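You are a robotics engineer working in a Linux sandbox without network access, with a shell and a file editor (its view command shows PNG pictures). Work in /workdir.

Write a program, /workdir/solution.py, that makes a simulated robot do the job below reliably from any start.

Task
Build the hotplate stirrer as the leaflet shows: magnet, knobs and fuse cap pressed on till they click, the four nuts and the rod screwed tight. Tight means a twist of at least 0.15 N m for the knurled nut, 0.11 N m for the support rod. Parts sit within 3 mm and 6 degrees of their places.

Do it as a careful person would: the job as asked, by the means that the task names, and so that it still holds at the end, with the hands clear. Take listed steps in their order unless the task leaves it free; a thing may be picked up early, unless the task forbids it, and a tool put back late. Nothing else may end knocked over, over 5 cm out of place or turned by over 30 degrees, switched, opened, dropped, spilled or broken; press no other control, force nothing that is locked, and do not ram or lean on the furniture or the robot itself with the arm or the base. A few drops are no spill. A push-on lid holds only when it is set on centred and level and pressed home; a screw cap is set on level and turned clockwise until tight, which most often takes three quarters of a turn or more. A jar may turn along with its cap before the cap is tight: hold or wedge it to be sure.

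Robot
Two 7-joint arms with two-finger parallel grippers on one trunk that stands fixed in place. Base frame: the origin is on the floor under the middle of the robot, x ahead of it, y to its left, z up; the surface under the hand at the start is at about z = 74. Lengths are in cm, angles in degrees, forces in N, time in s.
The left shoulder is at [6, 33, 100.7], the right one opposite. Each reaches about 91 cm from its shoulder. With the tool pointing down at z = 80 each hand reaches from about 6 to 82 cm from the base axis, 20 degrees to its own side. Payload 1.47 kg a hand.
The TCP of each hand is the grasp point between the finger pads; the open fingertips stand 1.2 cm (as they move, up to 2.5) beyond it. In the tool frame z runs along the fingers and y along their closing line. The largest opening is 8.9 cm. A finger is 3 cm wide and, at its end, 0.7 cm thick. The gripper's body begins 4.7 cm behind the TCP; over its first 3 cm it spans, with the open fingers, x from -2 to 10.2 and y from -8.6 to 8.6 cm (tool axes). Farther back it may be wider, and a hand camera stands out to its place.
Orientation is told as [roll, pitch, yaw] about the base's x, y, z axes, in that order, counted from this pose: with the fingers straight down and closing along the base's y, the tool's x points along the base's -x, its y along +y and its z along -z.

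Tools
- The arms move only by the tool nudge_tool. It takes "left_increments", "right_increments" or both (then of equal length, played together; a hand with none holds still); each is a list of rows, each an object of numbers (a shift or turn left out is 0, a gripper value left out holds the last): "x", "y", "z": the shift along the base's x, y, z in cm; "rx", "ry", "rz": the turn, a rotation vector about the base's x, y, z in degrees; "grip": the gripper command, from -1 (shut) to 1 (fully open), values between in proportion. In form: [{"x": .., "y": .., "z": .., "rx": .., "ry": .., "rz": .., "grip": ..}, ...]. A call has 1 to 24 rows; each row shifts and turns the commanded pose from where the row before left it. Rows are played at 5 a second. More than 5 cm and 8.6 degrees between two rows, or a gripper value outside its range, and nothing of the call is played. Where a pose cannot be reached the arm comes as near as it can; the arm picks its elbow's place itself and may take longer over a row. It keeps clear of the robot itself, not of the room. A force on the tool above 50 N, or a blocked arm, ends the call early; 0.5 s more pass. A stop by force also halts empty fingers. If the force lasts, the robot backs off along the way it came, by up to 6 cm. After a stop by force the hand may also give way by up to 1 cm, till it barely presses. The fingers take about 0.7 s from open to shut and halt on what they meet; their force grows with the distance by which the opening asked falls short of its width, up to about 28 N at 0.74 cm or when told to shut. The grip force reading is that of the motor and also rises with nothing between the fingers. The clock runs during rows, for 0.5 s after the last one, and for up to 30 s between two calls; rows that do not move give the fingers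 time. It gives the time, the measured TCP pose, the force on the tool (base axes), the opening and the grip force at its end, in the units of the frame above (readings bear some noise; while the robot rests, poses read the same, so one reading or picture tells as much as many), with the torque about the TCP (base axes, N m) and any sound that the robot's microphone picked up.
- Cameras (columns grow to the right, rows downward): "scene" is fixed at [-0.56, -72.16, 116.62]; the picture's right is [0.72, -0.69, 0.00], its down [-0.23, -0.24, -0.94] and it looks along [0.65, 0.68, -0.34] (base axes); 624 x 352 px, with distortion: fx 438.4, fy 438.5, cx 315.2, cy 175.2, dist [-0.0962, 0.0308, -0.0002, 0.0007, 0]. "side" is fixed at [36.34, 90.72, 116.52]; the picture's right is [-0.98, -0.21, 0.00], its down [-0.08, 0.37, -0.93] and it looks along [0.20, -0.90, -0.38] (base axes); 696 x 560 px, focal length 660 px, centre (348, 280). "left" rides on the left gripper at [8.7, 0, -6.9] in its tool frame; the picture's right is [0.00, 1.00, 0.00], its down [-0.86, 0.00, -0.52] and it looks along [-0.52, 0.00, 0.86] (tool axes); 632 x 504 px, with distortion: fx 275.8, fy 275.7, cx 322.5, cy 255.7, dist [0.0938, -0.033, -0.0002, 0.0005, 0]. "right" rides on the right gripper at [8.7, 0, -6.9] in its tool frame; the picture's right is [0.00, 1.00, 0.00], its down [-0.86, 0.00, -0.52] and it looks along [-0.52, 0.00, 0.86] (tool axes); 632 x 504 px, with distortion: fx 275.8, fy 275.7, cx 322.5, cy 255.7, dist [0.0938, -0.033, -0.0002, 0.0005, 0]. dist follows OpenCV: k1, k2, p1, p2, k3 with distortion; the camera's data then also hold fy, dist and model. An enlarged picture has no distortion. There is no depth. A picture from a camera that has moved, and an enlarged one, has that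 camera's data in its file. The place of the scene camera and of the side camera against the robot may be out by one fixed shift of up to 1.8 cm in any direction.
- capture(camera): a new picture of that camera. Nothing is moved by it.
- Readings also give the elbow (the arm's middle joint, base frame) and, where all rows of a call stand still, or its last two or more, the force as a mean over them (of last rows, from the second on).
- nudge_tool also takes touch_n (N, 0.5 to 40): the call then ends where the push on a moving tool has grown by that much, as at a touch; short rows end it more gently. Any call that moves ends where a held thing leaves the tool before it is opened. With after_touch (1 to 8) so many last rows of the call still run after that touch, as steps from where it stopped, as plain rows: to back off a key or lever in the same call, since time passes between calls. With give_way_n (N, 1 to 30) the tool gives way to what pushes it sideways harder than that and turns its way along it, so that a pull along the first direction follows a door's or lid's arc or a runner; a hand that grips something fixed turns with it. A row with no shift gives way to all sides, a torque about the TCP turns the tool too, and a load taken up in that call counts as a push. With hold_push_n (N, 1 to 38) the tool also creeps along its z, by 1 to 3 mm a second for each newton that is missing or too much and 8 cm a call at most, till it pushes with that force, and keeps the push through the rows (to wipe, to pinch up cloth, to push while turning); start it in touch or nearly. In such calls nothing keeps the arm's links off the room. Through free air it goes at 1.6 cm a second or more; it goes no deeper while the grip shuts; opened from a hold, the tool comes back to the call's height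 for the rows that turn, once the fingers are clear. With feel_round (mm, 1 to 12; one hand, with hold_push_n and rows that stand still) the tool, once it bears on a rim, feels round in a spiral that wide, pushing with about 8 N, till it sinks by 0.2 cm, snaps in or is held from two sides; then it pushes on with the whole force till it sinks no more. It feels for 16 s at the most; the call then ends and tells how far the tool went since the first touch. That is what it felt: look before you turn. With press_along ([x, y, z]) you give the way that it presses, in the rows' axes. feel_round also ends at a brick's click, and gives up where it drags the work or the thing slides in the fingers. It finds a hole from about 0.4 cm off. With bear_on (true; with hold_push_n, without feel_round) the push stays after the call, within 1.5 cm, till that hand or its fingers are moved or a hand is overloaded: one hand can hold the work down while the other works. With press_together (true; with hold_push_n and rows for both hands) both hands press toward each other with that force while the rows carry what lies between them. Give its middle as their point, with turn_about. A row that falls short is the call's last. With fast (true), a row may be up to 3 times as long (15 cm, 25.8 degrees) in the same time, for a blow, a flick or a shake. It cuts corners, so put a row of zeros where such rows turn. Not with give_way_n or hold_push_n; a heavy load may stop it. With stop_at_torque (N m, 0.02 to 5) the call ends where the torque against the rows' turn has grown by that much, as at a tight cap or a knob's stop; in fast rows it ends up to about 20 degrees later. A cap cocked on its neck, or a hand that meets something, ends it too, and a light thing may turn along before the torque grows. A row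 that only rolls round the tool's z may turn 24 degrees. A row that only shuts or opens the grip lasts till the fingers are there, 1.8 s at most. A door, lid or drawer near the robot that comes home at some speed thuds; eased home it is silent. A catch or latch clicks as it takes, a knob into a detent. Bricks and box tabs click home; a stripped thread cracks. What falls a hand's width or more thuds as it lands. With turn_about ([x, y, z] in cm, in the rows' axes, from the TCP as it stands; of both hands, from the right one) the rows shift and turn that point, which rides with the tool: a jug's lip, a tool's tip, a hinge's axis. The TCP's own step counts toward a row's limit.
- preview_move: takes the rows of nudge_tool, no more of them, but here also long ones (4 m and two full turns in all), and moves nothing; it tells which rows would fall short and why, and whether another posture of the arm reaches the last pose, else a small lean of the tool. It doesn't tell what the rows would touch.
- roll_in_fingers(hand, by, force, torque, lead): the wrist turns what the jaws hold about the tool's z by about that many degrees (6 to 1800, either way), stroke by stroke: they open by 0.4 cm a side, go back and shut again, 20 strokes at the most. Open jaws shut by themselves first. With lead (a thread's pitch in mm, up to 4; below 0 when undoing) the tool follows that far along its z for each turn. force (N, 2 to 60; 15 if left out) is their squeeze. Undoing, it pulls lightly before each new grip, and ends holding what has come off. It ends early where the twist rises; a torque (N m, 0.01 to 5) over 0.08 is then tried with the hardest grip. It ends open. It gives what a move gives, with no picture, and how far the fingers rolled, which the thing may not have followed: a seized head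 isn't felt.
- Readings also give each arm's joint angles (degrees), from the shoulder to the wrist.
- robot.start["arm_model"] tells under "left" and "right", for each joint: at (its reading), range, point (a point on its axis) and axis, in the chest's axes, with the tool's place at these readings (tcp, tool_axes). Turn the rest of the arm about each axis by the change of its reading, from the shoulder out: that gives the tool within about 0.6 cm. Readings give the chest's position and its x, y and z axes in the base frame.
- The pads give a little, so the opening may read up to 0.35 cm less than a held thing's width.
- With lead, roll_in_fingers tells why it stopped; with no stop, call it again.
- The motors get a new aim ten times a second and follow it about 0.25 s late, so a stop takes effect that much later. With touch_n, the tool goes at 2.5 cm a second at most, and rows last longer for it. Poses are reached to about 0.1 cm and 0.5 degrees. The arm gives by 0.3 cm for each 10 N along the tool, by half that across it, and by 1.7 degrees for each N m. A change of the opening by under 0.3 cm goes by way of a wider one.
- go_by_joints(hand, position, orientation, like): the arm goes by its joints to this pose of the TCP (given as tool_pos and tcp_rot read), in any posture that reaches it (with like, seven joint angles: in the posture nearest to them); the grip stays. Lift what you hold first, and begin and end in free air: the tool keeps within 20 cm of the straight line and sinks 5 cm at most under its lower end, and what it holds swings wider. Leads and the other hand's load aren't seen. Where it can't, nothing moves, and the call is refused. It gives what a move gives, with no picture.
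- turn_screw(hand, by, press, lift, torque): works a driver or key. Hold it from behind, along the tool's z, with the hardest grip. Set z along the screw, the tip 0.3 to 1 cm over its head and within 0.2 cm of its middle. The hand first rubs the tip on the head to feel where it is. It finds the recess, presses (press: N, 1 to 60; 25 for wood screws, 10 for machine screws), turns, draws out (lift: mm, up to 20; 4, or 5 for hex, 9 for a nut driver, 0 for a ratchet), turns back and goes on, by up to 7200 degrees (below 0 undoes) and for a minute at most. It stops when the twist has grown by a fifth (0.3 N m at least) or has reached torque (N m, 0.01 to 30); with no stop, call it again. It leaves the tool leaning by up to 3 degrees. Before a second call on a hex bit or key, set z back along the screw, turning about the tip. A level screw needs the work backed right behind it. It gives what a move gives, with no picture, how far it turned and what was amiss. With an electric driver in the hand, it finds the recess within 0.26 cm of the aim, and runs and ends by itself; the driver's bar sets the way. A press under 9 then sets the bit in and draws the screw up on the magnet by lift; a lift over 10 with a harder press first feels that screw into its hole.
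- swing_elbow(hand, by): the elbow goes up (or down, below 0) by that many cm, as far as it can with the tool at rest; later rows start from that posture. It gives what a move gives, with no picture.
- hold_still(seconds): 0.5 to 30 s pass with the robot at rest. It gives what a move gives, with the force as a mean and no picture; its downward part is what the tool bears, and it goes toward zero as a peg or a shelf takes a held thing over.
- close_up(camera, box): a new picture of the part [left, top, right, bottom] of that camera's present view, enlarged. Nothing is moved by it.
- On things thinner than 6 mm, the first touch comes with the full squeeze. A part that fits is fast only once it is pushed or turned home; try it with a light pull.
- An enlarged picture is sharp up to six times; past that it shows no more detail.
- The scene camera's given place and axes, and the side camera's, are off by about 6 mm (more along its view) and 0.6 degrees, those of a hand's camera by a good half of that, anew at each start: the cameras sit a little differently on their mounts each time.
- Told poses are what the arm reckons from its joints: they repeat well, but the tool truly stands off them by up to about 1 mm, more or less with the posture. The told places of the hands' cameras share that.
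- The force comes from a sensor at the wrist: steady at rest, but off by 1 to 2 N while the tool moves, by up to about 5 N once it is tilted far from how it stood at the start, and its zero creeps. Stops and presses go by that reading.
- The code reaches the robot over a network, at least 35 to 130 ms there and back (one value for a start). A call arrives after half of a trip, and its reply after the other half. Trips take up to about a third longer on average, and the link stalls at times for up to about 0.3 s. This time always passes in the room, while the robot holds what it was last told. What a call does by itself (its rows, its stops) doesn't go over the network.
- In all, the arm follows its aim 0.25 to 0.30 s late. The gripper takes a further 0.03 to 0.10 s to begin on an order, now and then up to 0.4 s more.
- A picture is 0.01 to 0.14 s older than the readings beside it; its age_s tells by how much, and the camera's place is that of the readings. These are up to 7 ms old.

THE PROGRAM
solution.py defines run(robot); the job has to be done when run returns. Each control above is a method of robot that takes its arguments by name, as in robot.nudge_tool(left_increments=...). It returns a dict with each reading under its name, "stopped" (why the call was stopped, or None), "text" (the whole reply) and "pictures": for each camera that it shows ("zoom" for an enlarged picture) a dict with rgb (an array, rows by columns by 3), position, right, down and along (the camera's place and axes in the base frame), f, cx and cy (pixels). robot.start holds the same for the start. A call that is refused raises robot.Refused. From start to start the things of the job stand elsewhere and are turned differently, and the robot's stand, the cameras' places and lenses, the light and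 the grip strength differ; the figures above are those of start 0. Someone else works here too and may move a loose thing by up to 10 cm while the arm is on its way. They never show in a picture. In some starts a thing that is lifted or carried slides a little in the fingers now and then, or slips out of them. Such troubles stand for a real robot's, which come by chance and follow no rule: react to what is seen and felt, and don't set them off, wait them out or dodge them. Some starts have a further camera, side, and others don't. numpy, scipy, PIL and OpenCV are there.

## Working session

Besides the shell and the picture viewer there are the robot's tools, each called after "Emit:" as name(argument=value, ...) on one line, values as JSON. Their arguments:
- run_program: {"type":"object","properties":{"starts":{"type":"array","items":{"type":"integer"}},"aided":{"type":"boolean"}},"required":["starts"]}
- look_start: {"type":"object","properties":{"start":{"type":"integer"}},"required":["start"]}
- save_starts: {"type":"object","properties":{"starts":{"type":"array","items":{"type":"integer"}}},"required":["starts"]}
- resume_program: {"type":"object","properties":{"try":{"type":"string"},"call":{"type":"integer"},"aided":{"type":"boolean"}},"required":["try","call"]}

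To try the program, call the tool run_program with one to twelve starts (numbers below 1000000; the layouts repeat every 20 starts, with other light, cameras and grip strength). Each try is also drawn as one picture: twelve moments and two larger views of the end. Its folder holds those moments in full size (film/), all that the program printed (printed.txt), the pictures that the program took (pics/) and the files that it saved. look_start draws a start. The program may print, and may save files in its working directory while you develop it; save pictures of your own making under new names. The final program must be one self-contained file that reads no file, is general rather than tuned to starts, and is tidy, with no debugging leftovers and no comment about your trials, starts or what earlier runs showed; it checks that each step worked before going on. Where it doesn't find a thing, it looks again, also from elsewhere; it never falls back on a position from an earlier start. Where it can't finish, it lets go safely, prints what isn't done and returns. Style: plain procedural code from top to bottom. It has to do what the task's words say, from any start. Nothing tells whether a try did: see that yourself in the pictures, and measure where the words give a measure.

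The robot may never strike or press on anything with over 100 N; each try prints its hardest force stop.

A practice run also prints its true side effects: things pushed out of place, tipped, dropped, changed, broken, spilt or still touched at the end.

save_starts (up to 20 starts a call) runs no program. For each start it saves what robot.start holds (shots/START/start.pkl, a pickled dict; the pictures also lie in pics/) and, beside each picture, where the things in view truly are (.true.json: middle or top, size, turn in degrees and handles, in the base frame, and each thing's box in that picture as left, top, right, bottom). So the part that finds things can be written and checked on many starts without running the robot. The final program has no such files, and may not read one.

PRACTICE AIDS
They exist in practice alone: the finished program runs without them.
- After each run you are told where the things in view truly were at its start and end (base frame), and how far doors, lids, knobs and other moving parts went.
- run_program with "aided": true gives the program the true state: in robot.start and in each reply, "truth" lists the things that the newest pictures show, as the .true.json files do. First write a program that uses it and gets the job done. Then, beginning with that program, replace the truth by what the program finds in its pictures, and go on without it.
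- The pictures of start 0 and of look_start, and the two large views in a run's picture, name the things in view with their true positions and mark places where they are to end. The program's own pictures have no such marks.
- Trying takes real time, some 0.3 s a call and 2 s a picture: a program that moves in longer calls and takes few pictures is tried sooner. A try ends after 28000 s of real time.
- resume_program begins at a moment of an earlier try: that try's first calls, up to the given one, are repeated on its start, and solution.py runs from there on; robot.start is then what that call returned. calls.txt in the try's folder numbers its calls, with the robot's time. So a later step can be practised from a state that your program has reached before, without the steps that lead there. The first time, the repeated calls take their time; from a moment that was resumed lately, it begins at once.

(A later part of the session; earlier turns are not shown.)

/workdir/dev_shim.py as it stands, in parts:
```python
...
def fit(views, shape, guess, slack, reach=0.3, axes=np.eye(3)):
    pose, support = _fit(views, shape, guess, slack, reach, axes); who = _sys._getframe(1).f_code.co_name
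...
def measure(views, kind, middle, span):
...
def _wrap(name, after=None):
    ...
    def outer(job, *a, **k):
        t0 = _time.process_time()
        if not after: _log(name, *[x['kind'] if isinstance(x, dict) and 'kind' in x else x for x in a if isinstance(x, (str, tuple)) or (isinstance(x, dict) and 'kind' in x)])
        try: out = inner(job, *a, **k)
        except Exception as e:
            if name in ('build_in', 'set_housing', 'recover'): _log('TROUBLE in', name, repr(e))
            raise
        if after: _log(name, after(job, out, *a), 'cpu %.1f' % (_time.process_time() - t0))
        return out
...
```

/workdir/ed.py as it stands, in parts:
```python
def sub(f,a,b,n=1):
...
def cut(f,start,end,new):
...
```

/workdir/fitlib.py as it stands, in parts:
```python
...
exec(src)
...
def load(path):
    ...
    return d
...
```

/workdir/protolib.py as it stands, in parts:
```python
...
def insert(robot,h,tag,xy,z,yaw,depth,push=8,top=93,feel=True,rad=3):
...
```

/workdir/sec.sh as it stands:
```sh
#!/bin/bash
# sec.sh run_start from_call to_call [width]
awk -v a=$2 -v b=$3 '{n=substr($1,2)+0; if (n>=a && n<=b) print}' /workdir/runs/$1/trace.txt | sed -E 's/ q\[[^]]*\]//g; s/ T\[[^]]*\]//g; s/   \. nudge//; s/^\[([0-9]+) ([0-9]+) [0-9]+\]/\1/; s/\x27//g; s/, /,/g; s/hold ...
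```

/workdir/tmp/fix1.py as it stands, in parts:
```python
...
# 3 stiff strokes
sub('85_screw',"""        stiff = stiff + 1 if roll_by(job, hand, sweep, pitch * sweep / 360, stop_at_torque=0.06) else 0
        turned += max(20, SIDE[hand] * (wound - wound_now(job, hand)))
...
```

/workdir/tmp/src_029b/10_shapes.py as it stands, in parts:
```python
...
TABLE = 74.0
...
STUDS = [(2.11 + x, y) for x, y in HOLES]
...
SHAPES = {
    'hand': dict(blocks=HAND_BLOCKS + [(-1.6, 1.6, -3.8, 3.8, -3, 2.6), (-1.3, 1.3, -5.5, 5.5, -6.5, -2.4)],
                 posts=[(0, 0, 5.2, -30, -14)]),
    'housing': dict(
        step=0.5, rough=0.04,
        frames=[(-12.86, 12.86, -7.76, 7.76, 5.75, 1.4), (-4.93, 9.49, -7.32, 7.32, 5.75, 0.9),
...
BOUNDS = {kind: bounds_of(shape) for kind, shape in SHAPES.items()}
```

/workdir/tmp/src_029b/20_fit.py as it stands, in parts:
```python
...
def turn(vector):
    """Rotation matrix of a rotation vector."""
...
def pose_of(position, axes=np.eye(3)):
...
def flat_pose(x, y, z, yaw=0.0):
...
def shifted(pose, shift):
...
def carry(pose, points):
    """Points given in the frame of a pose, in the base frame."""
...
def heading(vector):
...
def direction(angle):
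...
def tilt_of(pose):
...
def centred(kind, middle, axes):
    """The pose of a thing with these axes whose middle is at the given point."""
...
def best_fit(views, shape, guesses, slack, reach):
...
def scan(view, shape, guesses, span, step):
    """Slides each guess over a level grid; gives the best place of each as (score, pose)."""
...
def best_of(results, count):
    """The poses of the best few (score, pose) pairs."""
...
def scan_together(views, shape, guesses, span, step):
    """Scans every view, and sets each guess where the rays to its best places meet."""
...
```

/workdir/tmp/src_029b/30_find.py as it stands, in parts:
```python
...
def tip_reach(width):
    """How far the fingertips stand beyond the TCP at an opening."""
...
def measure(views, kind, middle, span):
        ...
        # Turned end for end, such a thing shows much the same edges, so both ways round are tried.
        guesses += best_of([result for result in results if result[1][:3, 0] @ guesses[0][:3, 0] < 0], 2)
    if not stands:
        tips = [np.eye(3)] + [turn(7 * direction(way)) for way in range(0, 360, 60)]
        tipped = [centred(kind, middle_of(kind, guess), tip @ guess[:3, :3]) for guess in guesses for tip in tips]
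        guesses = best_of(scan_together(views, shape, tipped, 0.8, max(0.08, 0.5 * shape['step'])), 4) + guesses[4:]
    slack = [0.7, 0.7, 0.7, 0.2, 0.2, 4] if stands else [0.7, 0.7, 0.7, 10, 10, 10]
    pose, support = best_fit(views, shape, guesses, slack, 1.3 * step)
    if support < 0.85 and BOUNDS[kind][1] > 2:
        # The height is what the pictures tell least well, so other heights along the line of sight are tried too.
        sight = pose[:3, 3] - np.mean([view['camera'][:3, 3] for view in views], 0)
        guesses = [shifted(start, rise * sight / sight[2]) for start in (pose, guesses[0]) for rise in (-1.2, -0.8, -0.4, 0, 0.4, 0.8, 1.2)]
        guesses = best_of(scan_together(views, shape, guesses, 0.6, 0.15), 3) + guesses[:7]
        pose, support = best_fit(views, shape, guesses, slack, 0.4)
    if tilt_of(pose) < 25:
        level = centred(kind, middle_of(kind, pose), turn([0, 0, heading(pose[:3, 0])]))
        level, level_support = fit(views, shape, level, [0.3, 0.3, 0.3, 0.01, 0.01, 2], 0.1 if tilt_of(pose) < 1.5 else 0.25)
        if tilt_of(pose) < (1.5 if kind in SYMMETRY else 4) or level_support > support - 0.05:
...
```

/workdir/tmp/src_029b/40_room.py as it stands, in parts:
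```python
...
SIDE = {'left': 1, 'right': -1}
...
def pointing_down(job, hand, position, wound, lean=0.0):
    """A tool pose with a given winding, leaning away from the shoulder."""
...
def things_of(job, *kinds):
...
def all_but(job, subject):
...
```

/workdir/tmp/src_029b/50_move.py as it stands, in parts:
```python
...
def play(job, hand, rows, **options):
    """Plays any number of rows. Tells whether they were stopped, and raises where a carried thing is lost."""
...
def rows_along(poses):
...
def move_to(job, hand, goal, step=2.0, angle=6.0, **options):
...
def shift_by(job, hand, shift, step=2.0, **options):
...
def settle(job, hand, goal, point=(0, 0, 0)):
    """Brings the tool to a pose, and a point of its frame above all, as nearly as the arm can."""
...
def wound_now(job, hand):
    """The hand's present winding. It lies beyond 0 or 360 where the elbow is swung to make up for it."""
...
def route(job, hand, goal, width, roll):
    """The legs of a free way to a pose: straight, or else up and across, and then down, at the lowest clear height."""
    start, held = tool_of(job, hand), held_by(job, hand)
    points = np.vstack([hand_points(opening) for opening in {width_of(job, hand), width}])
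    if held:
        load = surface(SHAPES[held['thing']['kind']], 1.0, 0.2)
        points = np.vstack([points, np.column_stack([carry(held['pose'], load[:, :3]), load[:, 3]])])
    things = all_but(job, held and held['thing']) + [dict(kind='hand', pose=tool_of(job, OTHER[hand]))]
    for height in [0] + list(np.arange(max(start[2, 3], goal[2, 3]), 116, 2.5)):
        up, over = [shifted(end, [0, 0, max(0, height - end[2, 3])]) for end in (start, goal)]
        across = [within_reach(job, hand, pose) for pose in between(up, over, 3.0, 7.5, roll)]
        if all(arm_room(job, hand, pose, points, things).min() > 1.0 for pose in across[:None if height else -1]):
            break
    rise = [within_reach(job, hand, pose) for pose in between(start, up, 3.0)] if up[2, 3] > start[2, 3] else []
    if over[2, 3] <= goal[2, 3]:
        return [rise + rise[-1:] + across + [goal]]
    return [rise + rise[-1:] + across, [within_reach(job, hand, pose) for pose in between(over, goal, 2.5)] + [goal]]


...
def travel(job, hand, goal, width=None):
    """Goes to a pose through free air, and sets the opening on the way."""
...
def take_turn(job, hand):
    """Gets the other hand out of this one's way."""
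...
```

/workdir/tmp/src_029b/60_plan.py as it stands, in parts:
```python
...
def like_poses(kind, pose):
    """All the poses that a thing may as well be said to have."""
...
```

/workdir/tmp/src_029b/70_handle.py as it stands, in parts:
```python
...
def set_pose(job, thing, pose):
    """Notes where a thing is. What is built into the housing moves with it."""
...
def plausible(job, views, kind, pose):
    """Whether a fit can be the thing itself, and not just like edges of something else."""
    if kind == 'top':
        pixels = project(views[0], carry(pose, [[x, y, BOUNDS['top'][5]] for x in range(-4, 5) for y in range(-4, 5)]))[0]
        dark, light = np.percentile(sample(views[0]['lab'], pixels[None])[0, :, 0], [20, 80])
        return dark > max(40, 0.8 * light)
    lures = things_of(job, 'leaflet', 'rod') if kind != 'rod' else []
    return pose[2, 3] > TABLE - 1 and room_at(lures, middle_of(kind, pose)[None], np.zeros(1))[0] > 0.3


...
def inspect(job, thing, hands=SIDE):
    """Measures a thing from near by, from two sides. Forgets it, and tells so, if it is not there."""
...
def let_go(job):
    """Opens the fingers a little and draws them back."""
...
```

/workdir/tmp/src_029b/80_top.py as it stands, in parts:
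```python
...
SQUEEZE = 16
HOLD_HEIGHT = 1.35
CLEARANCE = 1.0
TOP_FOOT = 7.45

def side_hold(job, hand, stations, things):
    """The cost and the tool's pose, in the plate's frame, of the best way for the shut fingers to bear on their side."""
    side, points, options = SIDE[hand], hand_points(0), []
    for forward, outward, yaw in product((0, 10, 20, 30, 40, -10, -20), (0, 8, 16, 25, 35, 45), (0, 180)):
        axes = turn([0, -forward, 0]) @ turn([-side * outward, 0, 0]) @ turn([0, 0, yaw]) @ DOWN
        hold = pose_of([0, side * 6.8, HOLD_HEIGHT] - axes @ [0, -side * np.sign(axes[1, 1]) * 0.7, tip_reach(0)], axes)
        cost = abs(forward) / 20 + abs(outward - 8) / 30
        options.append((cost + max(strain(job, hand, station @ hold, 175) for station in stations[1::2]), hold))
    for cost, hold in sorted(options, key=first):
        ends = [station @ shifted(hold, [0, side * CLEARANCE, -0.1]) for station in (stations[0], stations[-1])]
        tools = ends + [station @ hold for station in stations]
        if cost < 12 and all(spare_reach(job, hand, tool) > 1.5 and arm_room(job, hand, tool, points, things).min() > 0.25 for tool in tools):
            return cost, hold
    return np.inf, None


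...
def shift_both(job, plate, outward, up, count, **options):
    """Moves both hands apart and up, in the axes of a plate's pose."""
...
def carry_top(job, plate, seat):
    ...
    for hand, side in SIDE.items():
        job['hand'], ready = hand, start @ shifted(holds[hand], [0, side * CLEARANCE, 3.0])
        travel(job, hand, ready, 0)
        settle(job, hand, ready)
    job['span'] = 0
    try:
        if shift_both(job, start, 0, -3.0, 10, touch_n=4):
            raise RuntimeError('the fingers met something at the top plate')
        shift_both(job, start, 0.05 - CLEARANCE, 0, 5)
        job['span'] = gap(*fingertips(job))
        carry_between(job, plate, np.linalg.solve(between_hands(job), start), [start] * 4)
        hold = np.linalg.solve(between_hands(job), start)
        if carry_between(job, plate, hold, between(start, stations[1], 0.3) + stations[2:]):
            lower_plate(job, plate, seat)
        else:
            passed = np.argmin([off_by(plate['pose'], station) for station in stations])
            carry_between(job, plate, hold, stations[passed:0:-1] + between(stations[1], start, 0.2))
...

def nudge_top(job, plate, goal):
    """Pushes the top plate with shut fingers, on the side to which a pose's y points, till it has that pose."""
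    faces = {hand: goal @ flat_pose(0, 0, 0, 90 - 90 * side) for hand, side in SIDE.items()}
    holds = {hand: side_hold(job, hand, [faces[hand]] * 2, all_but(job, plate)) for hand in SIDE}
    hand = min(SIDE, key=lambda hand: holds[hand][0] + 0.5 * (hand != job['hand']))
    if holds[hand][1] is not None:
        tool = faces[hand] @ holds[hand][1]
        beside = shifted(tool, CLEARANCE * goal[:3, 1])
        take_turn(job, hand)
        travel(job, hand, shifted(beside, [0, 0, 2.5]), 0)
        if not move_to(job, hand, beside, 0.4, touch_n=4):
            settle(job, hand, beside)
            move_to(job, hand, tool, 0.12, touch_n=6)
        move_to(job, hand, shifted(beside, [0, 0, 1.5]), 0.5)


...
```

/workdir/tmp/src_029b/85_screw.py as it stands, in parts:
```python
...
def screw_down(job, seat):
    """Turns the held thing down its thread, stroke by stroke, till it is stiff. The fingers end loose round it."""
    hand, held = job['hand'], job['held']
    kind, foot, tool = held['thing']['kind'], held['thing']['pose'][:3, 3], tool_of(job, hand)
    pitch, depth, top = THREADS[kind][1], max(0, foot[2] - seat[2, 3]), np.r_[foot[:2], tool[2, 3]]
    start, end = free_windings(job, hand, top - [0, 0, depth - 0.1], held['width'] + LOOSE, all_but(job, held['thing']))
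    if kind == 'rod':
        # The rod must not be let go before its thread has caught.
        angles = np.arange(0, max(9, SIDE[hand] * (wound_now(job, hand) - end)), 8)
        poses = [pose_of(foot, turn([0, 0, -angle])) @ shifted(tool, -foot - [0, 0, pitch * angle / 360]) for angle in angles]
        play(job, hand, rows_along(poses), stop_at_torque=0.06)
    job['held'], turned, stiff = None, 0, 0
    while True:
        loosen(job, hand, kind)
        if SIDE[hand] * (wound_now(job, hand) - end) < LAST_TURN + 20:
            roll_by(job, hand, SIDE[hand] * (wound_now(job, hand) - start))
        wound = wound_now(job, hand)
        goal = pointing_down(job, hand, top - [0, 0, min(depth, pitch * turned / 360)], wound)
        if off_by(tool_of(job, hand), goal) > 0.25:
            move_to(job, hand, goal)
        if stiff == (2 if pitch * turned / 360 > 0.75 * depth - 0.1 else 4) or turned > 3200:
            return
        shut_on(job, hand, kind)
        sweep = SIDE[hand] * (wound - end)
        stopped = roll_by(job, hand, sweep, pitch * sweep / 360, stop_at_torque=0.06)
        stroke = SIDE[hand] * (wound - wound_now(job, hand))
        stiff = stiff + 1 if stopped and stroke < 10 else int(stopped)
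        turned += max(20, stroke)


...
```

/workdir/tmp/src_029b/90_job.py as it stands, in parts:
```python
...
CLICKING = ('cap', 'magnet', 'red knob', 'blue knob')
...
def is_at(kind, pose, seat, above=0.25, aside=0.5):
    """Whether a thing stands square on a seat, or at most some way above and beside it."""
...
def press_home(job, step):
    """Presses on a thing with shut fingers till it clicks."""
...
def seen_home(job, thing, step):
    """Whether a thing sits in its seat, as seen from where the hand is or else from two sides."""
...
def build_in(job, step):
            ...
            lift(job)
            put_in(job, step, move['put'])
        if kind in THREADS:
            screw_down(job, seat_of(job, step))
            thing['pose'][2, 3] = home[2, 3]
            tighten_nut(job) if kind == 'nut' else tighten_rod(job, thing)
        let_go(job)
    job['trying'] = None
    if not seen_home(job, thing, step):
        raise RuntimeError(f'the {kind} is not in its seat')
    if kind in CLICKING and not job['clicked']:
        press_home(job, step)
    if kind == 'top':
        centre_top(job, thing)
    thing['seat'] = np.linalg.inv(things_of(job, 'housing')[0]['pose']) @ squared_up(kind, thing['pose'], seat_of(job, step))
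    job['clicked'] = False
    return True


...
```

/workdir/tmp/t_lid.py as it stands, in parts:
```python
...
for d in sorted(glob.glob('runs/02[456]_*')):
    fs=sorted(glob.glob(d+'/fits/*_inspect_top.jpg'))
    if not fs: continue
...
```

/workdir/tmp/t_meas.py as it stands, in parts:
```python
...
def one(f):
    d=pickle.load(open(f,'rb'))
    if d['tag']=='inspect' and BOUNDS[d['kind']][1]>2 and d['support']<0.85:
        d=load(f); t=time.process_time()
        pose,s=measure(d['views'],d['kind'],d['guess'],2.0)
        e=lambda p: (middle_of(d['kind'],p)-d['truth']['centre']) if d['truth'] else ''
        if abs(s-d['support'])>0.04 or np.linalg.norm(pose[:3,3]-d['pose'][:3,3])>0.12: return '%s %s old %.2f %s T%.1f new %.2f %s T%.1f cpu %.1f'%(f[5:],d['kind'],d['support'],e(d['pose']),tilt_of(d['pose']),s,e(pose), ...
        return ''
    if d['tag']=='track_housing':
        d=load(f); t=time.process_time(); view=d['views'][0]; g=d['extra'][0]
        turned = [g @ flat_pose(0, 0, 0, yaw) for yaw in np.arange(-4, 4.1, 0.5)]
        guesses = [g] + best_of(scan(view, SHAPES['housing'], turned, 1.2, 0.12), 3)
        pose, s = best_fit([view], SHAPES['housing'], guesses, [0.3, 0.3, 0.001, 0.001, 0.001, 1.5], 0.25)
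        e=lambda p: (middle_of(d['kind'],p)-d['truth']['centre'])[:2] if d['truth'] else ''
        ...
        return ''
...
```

```bash
cd /workdir; ./sec.sh 029_start1007 662 682 200; grep -h -B3 "has left the fingers" runs/02[4-8]_start*/trace.txt | cut -c1-210 | head -30
```

```text
662  1  r [52.21,-33.88,80.55] [0.0,-34.7,-63.9] F[-1.4,-0.2,-0.8] w3.35/0  
663  1  r [52.26,-33.78,80.59] [0.2,-35.1,-63.8] F[-1.5,0.1,-0.7] w3.35/0  
664  11 {touch_n: 4} r [53.19,-35.49,77.67] [0.2,-35.1,-63.8] F[-1.7,0.0,-1.3] w3.35/0  
665  1  r [53.19,-35.58,77.8] [-0.3,-34.9,-63.4] F[-1.5,-0.3,-1.3] w3.35/0  
666  1  r [53.06,-35.6,77.66] [0.1,-35.0,-64.0] F[-1.5,-0.1,-1.2] w3.35/0  
667  1  r [53.19,-35.61,77.78] [0.1,-35.1,-64.0] F[-1.5,-0.4,-1.3] w3.35/0  
668  1  r [53.19,-35.61,77.79] [0.1,-35.1,-64.0] F[-1.43,-0.19,-1.11] w2.21/28  
668 lift
669  5 {touch_n: 9} r [53.18,-35.58,79.79] [0.2,-35.1,-64.0] F[-1.4,-0.2,-1.4] w2.21/28  
669 set_down
670  16  r [52.54,-38.08,79.79] [21.3,33.3,-100.0] F[-0.6,-1.2,-0.4] w0.00/23 STOP 13 (right hand): the held thing left the tool; the commanded pose is now th 
670 TROUBLE in build_in RuntimeError(the nut has left the fingers)
670 recover
670 let_go
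671  1  r [52.47,-37.85,79.81] [21.2,33.2,-99.7] F[-1.29,-0.19,-0.7] w0.81/0  
672  4  r [50.7,-39.63,82.92] [21.3,33.2,-99.7] F[-1.1,-0.1,-0.4] w0.81/0  
672 build_in (nut,7.109999999999999,-5.0,8.3,9.33,4)
672 ease right
673  8  r [50.7,-39.65,104.04] [21.3,33.2,-99.8] F[-1.4,-0.3,-0.5] w0.81/0  
674    . go_by 0 {hand: right,position: [61.9,-36.8,104.0],orientation: [0.0,0.0,-93.9]} r [61.91,-36.78,104.04] [-0.1,-0.1,-93.9] F[-1.6,-0.3,-0.9] w0.81/0  
675  8  r [53.75,-36.26,86.93] [0.1,-0.1,-93.9] F[-1.2,-0.5,-1.1] w0.81/0  
677  10  r [53.95,-36.25,86.95] [-0.2,0.0,-34.1] F[-1.0,-0.5,-0.7] w0.81/0  
678 inspect #71 nut [ 53.25 -37.78  75.07] yaw 0.0 tilt 0.0 support 0.97 moved [-0.58 -1.53 -0.87] 
678 plan right cost 0.7 lean 0 drop 0.00 take [ 53.24 -37.76  77.31] w43 put [ 62.28 -15.89  85.66] w41 cpu 0.0
678 pick nut
679  4  r [53.18,-37.76,80.78] [0.2,0.4,-49.0] F[-1.0,-0.8,-0.8] w3.28/0  
680  1  r [53.29,-37.76,80.76] [-0.1,0.0,-49.1] F[-1.2,-0.4,-0.9] w3.28/0  
681  1  r [53.16,-37.75,80.87] [0.2,-0.3,-49.1] F[-1.4,-0.4,-1.0] w3.28/0  
682  1  r [53.3,-37.73,80.78] [-0.2,0.0,-49.1] F[-1.1,-0.6,-0.6] w3.28/0  
[219 410 868]    . nudge 5 {'touch_n': 9} r [38.17, 24.47, 79.26] [7.0, -24.5, -12.0] F[-0.1, -1.1, 0.3] T[0.19, 0.01, 0.08] w2.07/27 q[70, 42, -5, 92, -31, 38, -80]  
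[219 410 868] put_in ('cap', 11.31, -5, 7.5, 9.0, 16)
[220 412 874]    . nudge 19  r [38.07, 24.61, 94.86] [7.0, -24.5, -11.9] F[-0.6, -1.0, 0.0] T[0.18, -0.07, 0.1] w0.00/21 q[70, 30, -3, 85, -26, 56, -90] stopped in row 8 (right hand): the held thing left the to
[220 412 874] TROUBLE in build_in RuntimeError('the cap has left the fingers')
--
[285 525 1060]    . nudge 5 {'touch_n': 9} r [62.97, -20.77, 79.11] [-15.3, 0.1, -92.7] F[0.2, -0.7, -0.8] T[0.1, 0.03, -0.03] w2.91/29 q[-4, 47, 21, 78, -12, 72, -69]  
[285 525 1060] put_in ('blue knob', -9.6, -4.62, 6.2, 7.4, 16)
[286 528 1065]    . nudge 16  r [46.73, -14.22, 88.07] [-7.4, 0.7, -86.7] F[-0.2, 0.9, 0.0] T[-0.06, -0.04, 0.01] w0.00/22 q[-9, 8, 33, 122, -1, 57, -68] stopped in row 12 (right hand): the held thing left the 
[286 528 1065] TROUBLE in build_in RuntimeError('the blue knob has left the fingers')
--
[296 541 1085]    . nudge 5 {'touch_n': 9} l [58.0, 38.41, 81.0] [-0.3, -0.1, 89.8] F[-0.1, 0.2, -0.8] T[-0.04, -0.05, -0.01] w0.15/24 q[-2, 22, -5, 116, 2, 42, -98]  
[296 541 1085] put_in ('shield', 2.11, 0, 5.8, 9.33, 4)
[297 544 1090]    . nudge 22  l [57.95, 38.41, 100.78] [-0.6, -0.2, 89.8] F[-0.2, -0.1, 1.1] T[0.02, -0.02, 0.0] w0.00/23 q[-2, 8, -4, 100, 1, 71, -96] stopped in row 9 (left hand): the held thing left the tool
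[297 544 1090] TROUBLE in build_in RuntimeError('the shield has left the fingers')
--
[768 1372 3445]    . nudge 5 {'touch_n': 9} r [58.75, -22.59, 79.32] [0.2, -0.3, -44.2] F[0.3, 0.3, -0.4] T[-0.04, 0.06, 0.0] w2.17/28 q[-7, 28, 20, 112, -14, 42, -115]  
[768 1372 3445] put_in ('nut', -2.89, -5.0, 8.3, 9.33, 4)
[769 1374 3449]    . nudge 13  r [57.7, -20.56, 87.27] [0.2, -0.1, -40.6] F[-0.5, 0.1, 0.1] T[-0.02, -0.01, 0.02] w0.00/23 q[-8, 19, 24, 111, -10, 52, -119] stopped in row 7 (right hand): the held thing left th
[769 1374 3449] TROUBLE in build_in RuntimeError('the nut has left the fingers')
```

```bash
cd /workdir; cat ed.py; cat > tmp/t_hang.py <<'E'
import sys; sys.path.insert(0,'/workdir')
from fitlib import *
for f in sorted(glob.glob('runs/029_start100[0234]/fits/*inspect_top.jpg')):
    d=load(f.replace('_inspect_top.jpg','.pkl'))
    p=d['pose']
    if p[2,3]<80: continue
    V=d['views']; S=SHAPES['top']
    level=flat_pose(*p[:2,3],81.45,heading(p[:3,0]))
    a=best_fit(V,S,[level]+best_of(scan_together(V,S,[level],0.6,0.1),1)*0,[0.3, 0.3, 0.001, 0.001, 0.001, 1.5],0.2)
    b=best_fit(V,S,[shifted(level,[0,0,.27])@pose_of([0,0,0],turn(4.6*direction(w))) for w in (0,90,180,270)],[.4,.4,.1,1,1,1.5],0.3)
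    print(f[9:].replace('/fits','')[:14],'old %.2f T%.1f'%(d['support'],tilt_of(p)),'level %.2f'%a[1],a[0][:2,3],'hang %.2f T%.1f'%(b[1],tilt_of(b[0])),b[0][:3,3], 'truth',d['truth'] and d['truth']['centre'])
E
python3 tmp/t_hang.py | awk 'NR%2==0 || /T[345]/' | head -40
```

```text
def sub(f,a,b,n=1):
    s=open('/workdir/src/'+f.replace('.py','')+'.py').read(); assert s.count(a)>=1,(f,a); open('/workdir/src/'+f.replace('.py','')+'.py','w').write(s.replace(a,b) if n==0 else s.replace(a,b,n))
def cut(f,start,end,new):
    s=open('/workdir/src/'+f.replace('.py','')+'.py').read(); i=s.index(start); j=s.index(end,i) if end else len(s); open('/workdir/src/'+f.replace('.py','')+'.py','w').write(s[:i]+new+s[j:])
start1000/092_ old 1.00 T0.0 level 1.00 [50.15  1.15] hang 0.95 T0.8 [50.16  1.16 81.45] truth None
start1000/098_ old 1.00 T0.0 level 1.00 [50.36  1.19] hang 1.00 T0.4 [50.36  1.19 81.43] truth None
start1000/104_ old 0.92 T0.0 level 0.93 [49.97  1.49] hang 0.93 T0.3 [49.98  1.49 81.44] truth None
start1000/109_ old 0.90 T0.0 level 0.90 [50.36  1.19] hang 1.00 T1.2 [50.36  1.19 81.44] truth None
start1000/115_ old 0.89 T0.0 level 0.90 [50.    1.21] hang 0.99 T1.4 [50.01  1.2  81.42] truth None
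start1002/086_ old 0.99 T4.5 level 0.59 [53.07  1.6 ] hang 0.99 T4.5 [53.08  1.56 81.7 ] truth None
start1002/087_ old 0.96 T4.9 level 0.63 [53.08  1.58] hang 0.96 T4.9 [53.12  1.55 81.78] truth None
start1002/089_ old 1.00 T0.0 level 1.00 [52.83  1.16] hang 1.00 T0.9 [52.83  1.16 81.45] truth None
start1002/095_ old 0.81 T0.0 level 0.95 [53.11  1.14] hang 0.95 T1.2 [53.12  1.17 81.4 ] truth None
start1003/087_ old 1.00 T0.0 level 0.94 [43.46 13.14] hang 1.00 T0.4 [43.46 13.15 81.43] truth None
start1003/093_ old 0.93 T0.0 level 0.99 [43.48 13.15] hang 1.00 T0.8 [43.45 13.14 81.44] truth None
start1003/099_ old 1.00 T0.0 level 0.91 [43.49 13.14] hang 0.99 T1.3 [43.45 13.15 81.41] truth None
start1003/104_ old 0.93 T0.0 level 0.94 [43.16 13.29] hang 0.93 T1.2 [43.17 13.28 81.45] truth None
start1004/087_ old 0.91 T4.6 level 0.62 [45.34 -2.94] hang 0.91 T4.6 [45.33 -2.94 81.73] truth None
start1004/089_ old 0.99 T0.0 level 0.99 [45.46 -4.74] hang 1.00 T0.1 [45.47 -4.74 81.49] truth None
start1004/091_ old 1.00 T4.6 level 0.62 [45.33 -4.16] hang 1.00 T4.6 [45.28 -4.14 81.72] truth None
start1004/092_ old 0.83 T0.0 level 0.69 [45.32 -4.24] hang 0.96 T4.8 [45.3  -4.17 81.74] truth None
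start1004/094_ old 0.97 T4.5 level 0.53 [45.2  -3.63] hang 0.97 T4.5 [45.14 -3.64 81.7 ] truth None
start1004/095_ old 0.96 T4.7 level 0.67 [45.21 -3.61] hang 0.96 T4.7 [45.2  -3.67 81.75] truth None
start1004/097_ old 0.83 T5.0 level 0.56 [45.41 -3.16] hang 0.85 T4.9 [45.37 -3.16 81.75] truth None
start1004/099_ old 0.84 T0.0 level 0.90 [44.92 -3.98] hang 1.00 T1.5 [44.92 -3.96 81.4 ] truth None
start1004/105_ old 1.00 T0.0 level 1.00 [44.97 -3.84] hang 1.00 T0.6 [44.96 -3.83 81.47] truth None
start1004/111_ old 1.00 T0.0 level 1.00 [44.97 -3.86] hang 1.00 T0.1 [44.97 -3.87 81.46] truth None
```

```bash
cd /workdir; python3 - <<'E'
from ed import *
# lid hold
sub('80_top',"HOLD_HEIGHT = 1.35\nCLEARANCE = 1.0\n","HOLD_HEIGHT = 1.1\nCLEARANCE = 0.6\n")
sub('80_top',"""        hold = pose_of([0, side * 6.8, HOLD_HEIGHT] - axes @ [0, -side * np.sign(axes[1, 1]) * 0.7, tip_reach(0)], axes)
""","""        # A finger thickens in a step just behind its tip. It bears with that step unless it leans far.
        thick, behind_tip = (1.37, 0.8) if outward < 40 else (0.7, 0)
        edge = axes @ [0, -side * np.sign(axes[1, 1]) * thick, tip_reach(0) - behind_tip]
        hold = pose_of([0, side * 6.8, HOLD_HEIGHT] - edge, axes)
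""")
sub('80_top',"shift_both(job, start, 0.05 - CLEARANCE, 0, 5)","shift_both(job, start, -0.3 - CLEARANCE, 0, 5)")
cut('80_top','def nudge_top',None,'''def nudge_top(job, plate, pose, depth):
    """Pushes the top plate with shut fingers by some way, on the side to which the y of its pose points."""
    faces = {hand: pose @ flat_pose(0, 0, 0, 90 - 90 * side) for hand, side in SIDE.items()}
    holds = {hand: side_hold(job, hand, [faces[hand]] * 2, all_but(job, plate)) for hand in SIDE}
    hand = min(SIDE, key=lambda hand: holds[hand][0] + 0.5 * (hand != job['hand']))
    if holds[hand][1] is not None:
        touching, outward = faces[hand] @ holds[hand][1], direction(heading(pose[:3, 1]))
        beside = shifted(touching, CLEARANCE * outward)
        take_turn(job, hand)
        travel(job, hand, shifted(beside, [0, 0, 3.5]), 0)
        if not move_to(job, hand, beside, 0.4, touch_n=4):
            settle(job, hand, beside)
            move_to(job, hand, shifted(touching, -depth * outward), 0.12, touch_n=6)
        move_to(job, hand, shifted(beside, 0.3 * outward), 0.5)
        shift_by(job, hand, [0, 0, 3], 1.0)


def off_centre(job, plate):
    """How far the top plate lies off the middle of the studs, with the housing measured in the same views as the plate.

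    Where the plate hangs on an edge of the heater, it counts as further off toward its low side.
    """
    housing, slack = things_of(job, 'housing')[0], [0.3, 0.3, 0.001, 0.001, 0.001, 1.5]
    level = flat_pose(*plate['pose'][:2, 3], TABLE + TOP_FOOT, heading(plate['pose'][:3, 0]))
    hangs = [level @ pose_of([0, 0, 0.27], turn(4.6 * direction(way))) for way in range(0, 360, 90)]
    level, level_support = fit(job['views'], SHAPES['top'], level, slack, 0.2)
    hang, hang_support = best_fit(job['views'], SHAPES['top'], hangs, [0.4, 0.4, 0.1, 1, 1, 1.5], 0.3)
    if tilt_of(hang) > 3 and hang_support > level_support + 0.1:
        plate['pose'] = hang
    elif level_support > 0.6:
        plate['pose'] = level
    else:
        raise RuntimeError('the top plate is not over the heater')
    views = [dict(view, hidden_by=view['hidden_by'][:1] + [(SHAPES[thing['kind']], thing['pose']) for thing in all_but(job, housing)])
             for view in job['views']]
    pose, support = best_fit(views, SHAPES['housing'], [housing['pose']] + best_of(scan(views[0], SHAPES['housing'], [housing['pose']], 1.2, 0.12), 1), slack, 0.3)
    if support > 0.4:
        set_pose(job, housing, pose)
    return (carry(plate['pose'], [0, 0, 2.5]) - carry(housing['pose'], [*np.mean(STUDS, 0), 0])) * [1, 1, 0]


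def centre_top(job, plate):
    """Nudges the top plate till it lies level in the middle, as it has more play on the heater than its place allows."""
    deeper, nudged = np.zeros(4), []
    for rounds in range(6):
        if not inspect(job, plate):
            raise RuntimeError('the top plate is not seen')
        off = off_centre(job, plate)
        if tilt_of(plate['pose']) < 1 and np.linalg.norm(off) < (0.17 if rounds < 3 else 0.26):
            return
        if np.linalg.norm(off) > 1.6 or rounds == 5:
            raise RuntimeError('the top plate is not in its seat')
        poses = sorted(like_poses('top', plate['pose']), key=lambda pose: (heading(pose[:3, 1]) + 45) % 360)
        proud = np.array([off @ pose[:3, 1] for pose in poses])
        deeper[nudged] += proud[nudged]
        nudged = np.flatnonzero(proud > 0.1)
        for side in nudged:
            nudge_top(job, plate, poses[side], proud[side] + deeper[side])
''')
sub('90_job',"""    if kind == 'top':
        return inspect(job, thing) and is_at(kind, thing['pose'], seat, 0.4, 0.9) and tilt_of(thing['pose']) < 2
""","")
sub('90_job',"""    if not seen_home(job, thing, step):
        raise RuntimeError(f'the {kind} is not in its seat')
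    if kind in CLICKING and not job['clicked']:
        press_home(job, step)
    if kind == 'top':
        centre_top(job, thing)
""","""    if kind == 'top':
        centre_top(job, thing)
    elif not seen_home(job, thing, step):
        raise RuntimeError(f'the {kind} is not in its seat')
    if kind in CLICKING and not job['clicked']:
        press_home(job, step)
""")
# first stroke
sub('85_screw',"""        play(job, hand, rows_along(poses), stop_at_torque=0.06)
""","""        play(job, hand, rows_along(poses), stop_at_torque=0.06)
    elif not min(start, end) - 10 < wound_now(job, hand) < max(start, end) + 10:
        # Something stands between the hand's camera and its sweep, so the hand goes round overhead.
        let_go(job)
        travel(job, hand, pointing_down(job, hand, top + [0, 0, 3], start))
        settle(job, hand, pointing_down(job, hand, top + [0, 0, 3], start))
        if move_to(job, hand, pointing_down(job, hand, top, start), 0.35, touch_n=4):
            raise RuntimeError('the fingers met something at the nut')
""")
# wide swings
sub('50_move',"""    for height in [0] + list(np.arange(max(start[2, 3], goal[2, 3]), 116, 2.5)):
""","""    # A wide swing of the tool may throw the arm off its way, so that is done well over the things.
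    lowest = 93 if start[:3, 2] @ goal[:3, 2] < 0.85 else 0
    for height in [lowest] + list(np.arange(max(start[2, 3], goal[2, 3], lowest), 116, 2.5)):
""")
# leaning rod
sub('30_find',"""    if support < 0.85 and BOUNDS[kind][1] > 2:
""","""    if support < 0.65 and kind == 'rod':
        # The rod has play in its stand, where it stays leaning once it is touched.
        guesses = [centred(kind, middle, turn(tilt * direction(way))) for tilt in (4, 7, 10) for way in range(0, 360, 120 // tilt)]
        leaning = best_fit(views, shape, best_of(scan_together(views, shape, guesses, 3.0, 0.2), 5), [0.5, 0.5, 0.5, 3, 3, 3], 0.3)
        if leaning[1] > max(0.6, support + 0.2) and tilt_of(leaning[0]) > 2:
            return leaning
    if support < 0.85 and BOUNDS[kind][1] > 2:
""")
E
cat > tmp/t_rod.py <<'E'
import sys,time; sys.path.insert(0,'/workdir')
from fitlib import *
for f in sorted(glob.glob('runs/029_start101[37]/fits/*inspect_rod.jpg')):
    d=load(f.replace('_inspect_rod.jpg','.pkl')); t=time.process_time()
    p,s=measure(d['views'],'rod',d['guess'],2.0)
    print(f[5:],'old %.2f'%d['support'],'new %.2f'%s,p[:3,3],'tilt %.1f toward %.0f'%(tilt_of(p),heading(p[:3,2])),'cpu %.1f'%(time.process_time()-t))
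E
python3 tmp/t_rod.py; grep -n "off_centre\|nudge_top\|centre_top" dev_shim.py
```

```text
029_start1013/fits/096_inspect_rod.jpg old 0.30 new 0.87 [59.36 13.04 74.91] tilt 9.6 toward -3 cpu 2.9
029_start1013/fits/097_inspect_rod.jpg old 0.50 new 0.80 [59.29 12.98 74.98] tilt 9.8 toward -2 cpu 3.1
029_start1013/fits/098_inspect_rod.jpg old 0.29 new 0.86 [59.37 13.04 74.88] tilt 9.6 toward -3 cpu 2.9
029_start1013/fits/099_inspect_rod.jpg old 0.26 new 0.82 [59.31 12.98 74.93] tilt 9.9 toward -2 cpu 3.0
029_start1013/fits/100_inspect_rod.jpg old 0.25 new 0.86 [59.31 13.06 74.75] tilt 9.7 toward -4 cpu 3.1
029_start1017/fits/088_inspect_rod.jpg old 0.85 new 0.85 [48.51  8.62 74.72] tilt 0.0 toward 174 cpu 0.2
51:    if who in ('check_hold', 'seen_home', 'lower_plate', 'track_housing', 'off_centre'):
76:for _n in ('pick', 'lift', 'put_in', 'set_down', 'let_go', 'screw_down', 'press_home', 'recover', 'build_in', 'set_housing', 'carry_top', 'ease', 'set_aside', 'tighten_nut', 'tighten_rod', 'nudge_top', 'forget'): _wrap(_n)
77:_wrap('off_centre', lambda job, out, *a: out)
```

```bash
cd /workdir && wc -l src/*.py && cat mk.sh && cat src/80_top.py
```

```text
    12 src/00_head.py
    95 src/10_shapes.py
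   294 src/20_fit.py
   284 src/30_find.py
    98 src/40_room.py
   239 src/50_move.py
   171 src/60_plan.py
   252 src/70_handle.py
   198 src/80_top.py
   148 src/85_screw.py
   196 src/90_job.py
  1987 total
#!/bin/bash
# usage: [CAP=secs] [X=extra.py] mk.sh 'python expr of steps' [resume.pkl]   (dev build)   |   mk.sh final
cd /workdir
if [ "$1" = final ]; then cat src/*.py > solution.py; else
{ cat src/*.py dev_shim.py; echo "RESUME = '$2'"; echo "CAP = ${CAP:-2300}"; echo "def pick_steps(robot, S):"; echo "    return $1"; [ -n "$X" ] && cat $X; } > solution.py; fi
python3 -m py_compile solution.py && python3 -m pyflakes solution.py 2>/dev/null; wc -l solution.py


# ---------------------------------------------------------------- the top plate, which is carried between both hands

SQUEEZE = 16
HOLD_HEIGHT = 1.1
CLEARANCE = 0.6
TOP_FOOT = 7.45


def side_hold(job, hand, stations, things):
    """The cost and the tool's pose, in the plate's frame, of the best way for the shut fingers to bear on their side."""
    side, points, options = SIDE[hand], hand_points(0), []
    for forward, outward, yaw in product((0, 10, 20, 30, 40, -10, -20), (0, 8, 16, 25, 35, 45), (0, 180)):
        axes = turn([0, -forward, 0]) @ turn([-side * outward, 0, 0]) @ turn([0, 0, yaw]) @ DOWN
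        # A finger thickens in a step just behind its tip. It bears with that step unless it leans far.
        thick, behind_tip = (1.37, 0.8) if outward < 40 else (0.7, 0)
        edge = axes @ [0, -side * np.sign(axes[1, 1]) * thick, tip_reach(0) - behind_tip]
        hold = pose_of([0, side * 6.8, HOLD_HEIGHT] - edge, axes)
        cost = abs(forward) / 20 + abs(outward - 8) / 30
        options.append((cost + max(strain(job, hand, station @ hold, 175) for station in stations[1::2]), hold))
    for cost, hold in sorted(options, key=first):
        ends = [station @ shifted(hold, [0, side * CLEARANCE, -0.1]) for station in (stations[0], stations[-1])]
        tools = ends + [station @ hold for station in stations]
        if cost < 12 and all(spare_reach(job, hand, tool) > 1.5 and arm_room(job, hand, tool, points, things).min() > 0.25 for tool in tools):
            return cost, hold
    return np.inf, None


def plate_way(job, start, seat, things):
    """The stations on the plate's way past the rod to above its seat, and the hands' holds, that suit the arms best."""
    hover = shifted(seat, [0, 0, 3.0])
    raised = flat_pose(start[0, 3], start[1, 3], hover[2, 3] + 0.5, heading(start[:3, 0]))
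    ways = []
    for share, aside in product((1.0, 0.7), (0.0, -2.0, -4.0)):
        corners = [start, raised, shifted(hover, [share * (start[0, 3] - seat[0, 3]), aside, 0.5]), shifted(hover, [0, aside, 0.5]), hover]
        stations = [start] + [pose for a, b in zip(corners, corners[1:]) for pose in between(a, b, 1.5)]
        costs, holds = zip(*[side_hold(job, hand, stations + [seat], things) for hand in SIDE])
        ways.append((sum(costs) + 0.1 * abs(aside + 2), stations, dict(zip(SIDE, holds))))
    cost, stations, holds = min(ways, key=first)
    if np.isinf(cost):
        raise RuntimeError('the hands have no room at the top plate')
    return stations, holds


def play_both(job, rows, **options):
    """Plays up to 24 rows for each hand together. Tells whether they were stopped."""
    return bool(note(job, job['robot'].nudge_tool(**{hand + '_increments': rows[hand] for hand in SIDE}, **options))['stopped'])


def shift_both(job, plate, outward, up, count, **options):
    """Moves both hands apart and up, in the axes of a plate's pose."""
    steps = {hand: plate[:3, :3] @ [0, side * outward, up] / count for hand, side in SIDE.items()}
    return play_both(job, {hand: [dict(zip('xyz', map(float, steps[hand])))] * count for hand in SIDE}, **options)


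def fingertips(job):
    return [carry(tool_of(job, hand), [0, 0, tip_reach(0)]) for hand in SIDE]


def between_hands(job):
    """A frame that goes with both hands: midway between them, with its y toward the left one."""
    left, right = fingertips(job)
    forward = sum(axis * np.sign(axis[0]) for axis in [tool_of(job, hand)[:3, 0] for hand in SIDE])
    across, up = left - right, np.cross(forward, left - right)
    axes = np.column_stack([np.cross(across, up), across, up])
    return pose_of((left + right) / 2, axes / np.linalg.norm(axes, axis=0))


def carry_between(job, plate, hold, poses):
    """Moves the plate through some poses while the hands press on it. Tells whether it got to the last one."""
    for done in range(0, len(poses), 14):
        start, part = between_hands(job) @ hold, poses[done:done + 14]
        part = between(start, part[0], 2.0, 4.0) + part[1:]
        rows = rows_along([pose @ pose_of([0, 0, HOLD_HEIGHT]) for pose in [start] + part])
        middle = carry(start, [0, 0, HOLD_HEIGHT]) - tool_of(job, 'right')[:3, 3]
        stopped = play_both(job, dict(left=rows, right=rows), hold_push_n=SQUEEZE, press_together=True, turn_about=middle.tolist())
        plate['pose'] = between_hands(job) @ hold
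        if gap(*fingertips(job)) < job['span'] - 1.2:
            let_fall(job, plate)
            raise RuntimeError('the top plate has left the hands')
        if stopped or np.linalg.norm(plate['pose'][:3, 3] - part[-1][:3, 3]) > 1.3:
            return False
    return True


def lower_plate(job, plate, seat):
    """Measures the held plate and lowers it over the heater in shrinking circles, which find the fit and centre it."""
    views = [look(job, hand, subject=plate) for hand in SIDE]
    pose, support = fit(views, SHAPES['top'], plate['pose'], [0.5, 0.2, 0.3, 1, 3, 1], 0.5)
    if support > 0.5:
        plate['pose'] = pose
    hold = np.linalg.solve(between_hands(job), plate['pose'])
    above, level = shifted(seat, [0, 0, 1.3]), shifted(seat, [0, 0, max(1.3, plate['pose'][2, 3] - seat[2, 3])])
    carry_between(job, plate, hold, between(plate['pose'], level, 0.4, 1.5) + between(level, above, 0.5))
    rows = np.arange(70)
    radii, heights = np.interp(rows, [3, 10, 34, 68], [0, 0.35, 0.42, 0]), np.interp(rows, [0, 5, 24, 36], [1.1, 0.7, 0.3, -0.15])
    carry_between(job, plate, hold, [shifted(seat, radii[row] * direction(26 * row) + [0, 0, heights[row]]) for row in rows])


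def part_hands(job):
    """Draws the hands apart till they are clear of the plate. At first that only unbends the arms."""
    for _ in range(5):
        if gap(*fingertips(job)) < job['span'] + 0.9:
            shift_both(job, between_hands(job), 0.6, 0, 3)


def carry_top(job, plate, seat):
    """Takes the top plate between the shut fingers of both hands, and sets it over the heater."""
    start = min(like_poses('top', plate['pose']), key=lambda pose: abs(heading(pose[:3, 0])))
    for heater in things_of(job, 'heater'):
        if gap(start[:3, 3], seat[:3, 3]) > 15 and inspect(job, heater):
            seat = flat_pose(*heater['pose'][:2, 3], seat[2, 3], heading(heater['pose'][:3, 0]))
    seat = squared_up('top', start, seat)
    stations, holds = plate_way(job, start, seat, all_but(job, plate))
    take_turn(job, 'left')
    for hand, side in SIDE.items():
        job['hand'], ready = hand, start @ shifted(holds[hand], [0, side * CLEARANCE, 3.0])
        travel(job, hand, ready, 0)
        settle(job, hand, ready)
    job['span'] = 0
    try:
        if shift_both(job, start, 0, -3.0, 10, touch_n=4):
            raise RuntimeError('the fingers met something at the top plate')
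        shift_both(job, start, -0.3 - CLEARANCE, 0, 5)
        job['span'] = gap(*fingertips(job))
        carry_between(job, plate, np.linalg.solve(between_hands(job), start), [start] * 4)
        hold = np.linalg.solve(between_hands(job), start)
        if carry_between(job, plate, hold, between(start, stations[1], 0.3) + stations[2:]):
            lower_plate(job, plate, seat)
        else:
            passed = np.argmin([off_by(plate['pose'], station) for station in stations])
            carry_between(job, plate, hold, stations[passed:0:-1] + between(stations[1], start, 0.2))
    finally:
        part_hands(job)
        shift_both(job, start, 0, 6, 4)
        park(job, 'right')
        job['hand'] = 'left'


def nudge_top(job, plate, pose, depth):
    """Pushes the top plate with shut fingers by some way, on the side to which the y of its pose points."""
    faces = {hand: pose @ flat_pose(0, 0, 0, 90 - 90 * side) for hand, side in SIDE.items()}
    holds = {hand: side_hold(job, hand, [faces[hand]] * 2, all_but(job, plate)) for hand in SIDE}
    hand = min(SIDE, key=lambda hand: holds[hand][0] + 0.5 * (hand != job['hand']))
    if holds[hand][1] is not None:
        touching, outward = faces[hand] @ holds[hand][1], direction(heading(pose[:3, 1]))
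        beside = shifted(touching, CLEARANCE * outward)
        take_turn(job, hand)
        travel(job, hand, shifted(beside, [0, 0, 3.5]), 0)
        if not move_to(job, hand, beside, 0.4, touch_n=4):
            settle(job, hand, beside)
            move_to(job, hand, shifted(touching, -depth * outward), 0.12, touch_n=6)
        move_to(job, hand, shifted(beside, 0.3 * outward), 0.5)
        shift_by(job, hand, [0, 0, 3], 1.0)


def off_centre(job, plate):
    """How far the top plate lies off the middle of the studs, with the housing measured in the same views as the plate.

    Where the plate hangs on an edge of the heater, it counts as further off toward its low side.
    """
    housing, slack = things_of(job, 'housing')[0], [0.3, 0.3, 0.001, 0.001, 0.001, 1.5]
    level = flat_pose(*plate['pose'][:2, 3], TABLE + TOP_FOOT, heading(plate['pose'][:3, 0]))
    hangs = [level @ pose_of([0, 0, 0.27], turn(4.6 * direction(way))) for way in range(0, 360, 90)]
    level, level_support = fit(job['views'], SHAPES['top'], level, slack, 0.2)
    hang, hang_support = best_fit(job['views'], SHAPES['top'], hangs, [0.4, 0.4, 0.1, 1, 1, 1.5], 0.3)
    if tilt_of(hang) > 3 and hang_support > level_support + 0.1:
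        plate['pose'] = hang
    elif level_support > 0.6:
        plate['pose'] = level
    else:
        raise RuntimeError('the top plate is not over the heater')
    views = [dict(view, hidden_by=view['hidden_by'][:1] + [(SHAPES[thing['kind']], thing['pose']) for thing in all_but(job, housing)])
             for view in job['views']]
    pose, support = best_fit(views, SHAPES['housing'], [housing['pose']] + best_of(scan(views[0], SHAPES['housing'], [housing['pose']], 1.2, 0.12), 1), slack, 0.3)
    if support > 0.4:
        set_pose(job, housing, pose)
    return (carry(plate['pose'], [0, 0, 2.5]) - carry(housing['pose'], [*np.mean(STUDS, 0), 0])) * [1, 1, 0]


def centre_top(job, plate):
    """Nudges the top plate till it lies level in the middle, as it has more play on the heater than its place allows."""
    deeper, nudged = np.zeros(4), []
    for rounds in range(6):
        if not inspect(job, plate):
            raise RuntimeError('the top plate is not seen')
        off = off_centre(job, plate)
        if tilt_of(plate['pose']) < 1 and np.linalg.norm(off) < (0.17 if rounds < 3 else 0.26):
            return
        if np.linalg.norm(off) > 1.6 or rounds == 5:
            raise RuntimeError('the top plate is not in its seat')
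        poses = sorted(like_poses('top', plate['pose']), key=lambda pose: (heading(pose[:3, 1]) + 45) % 360)
        proud = np.array([off @ pose[:3, 1] for pose in poses])
        deeper[nudged] += proud[nudged]
        nudged = np.flatnonzero(proud > 0.1)
        for side in nudged:
            nudge_top(job, plate, poses[side], proud[side] + deeper[side])
```

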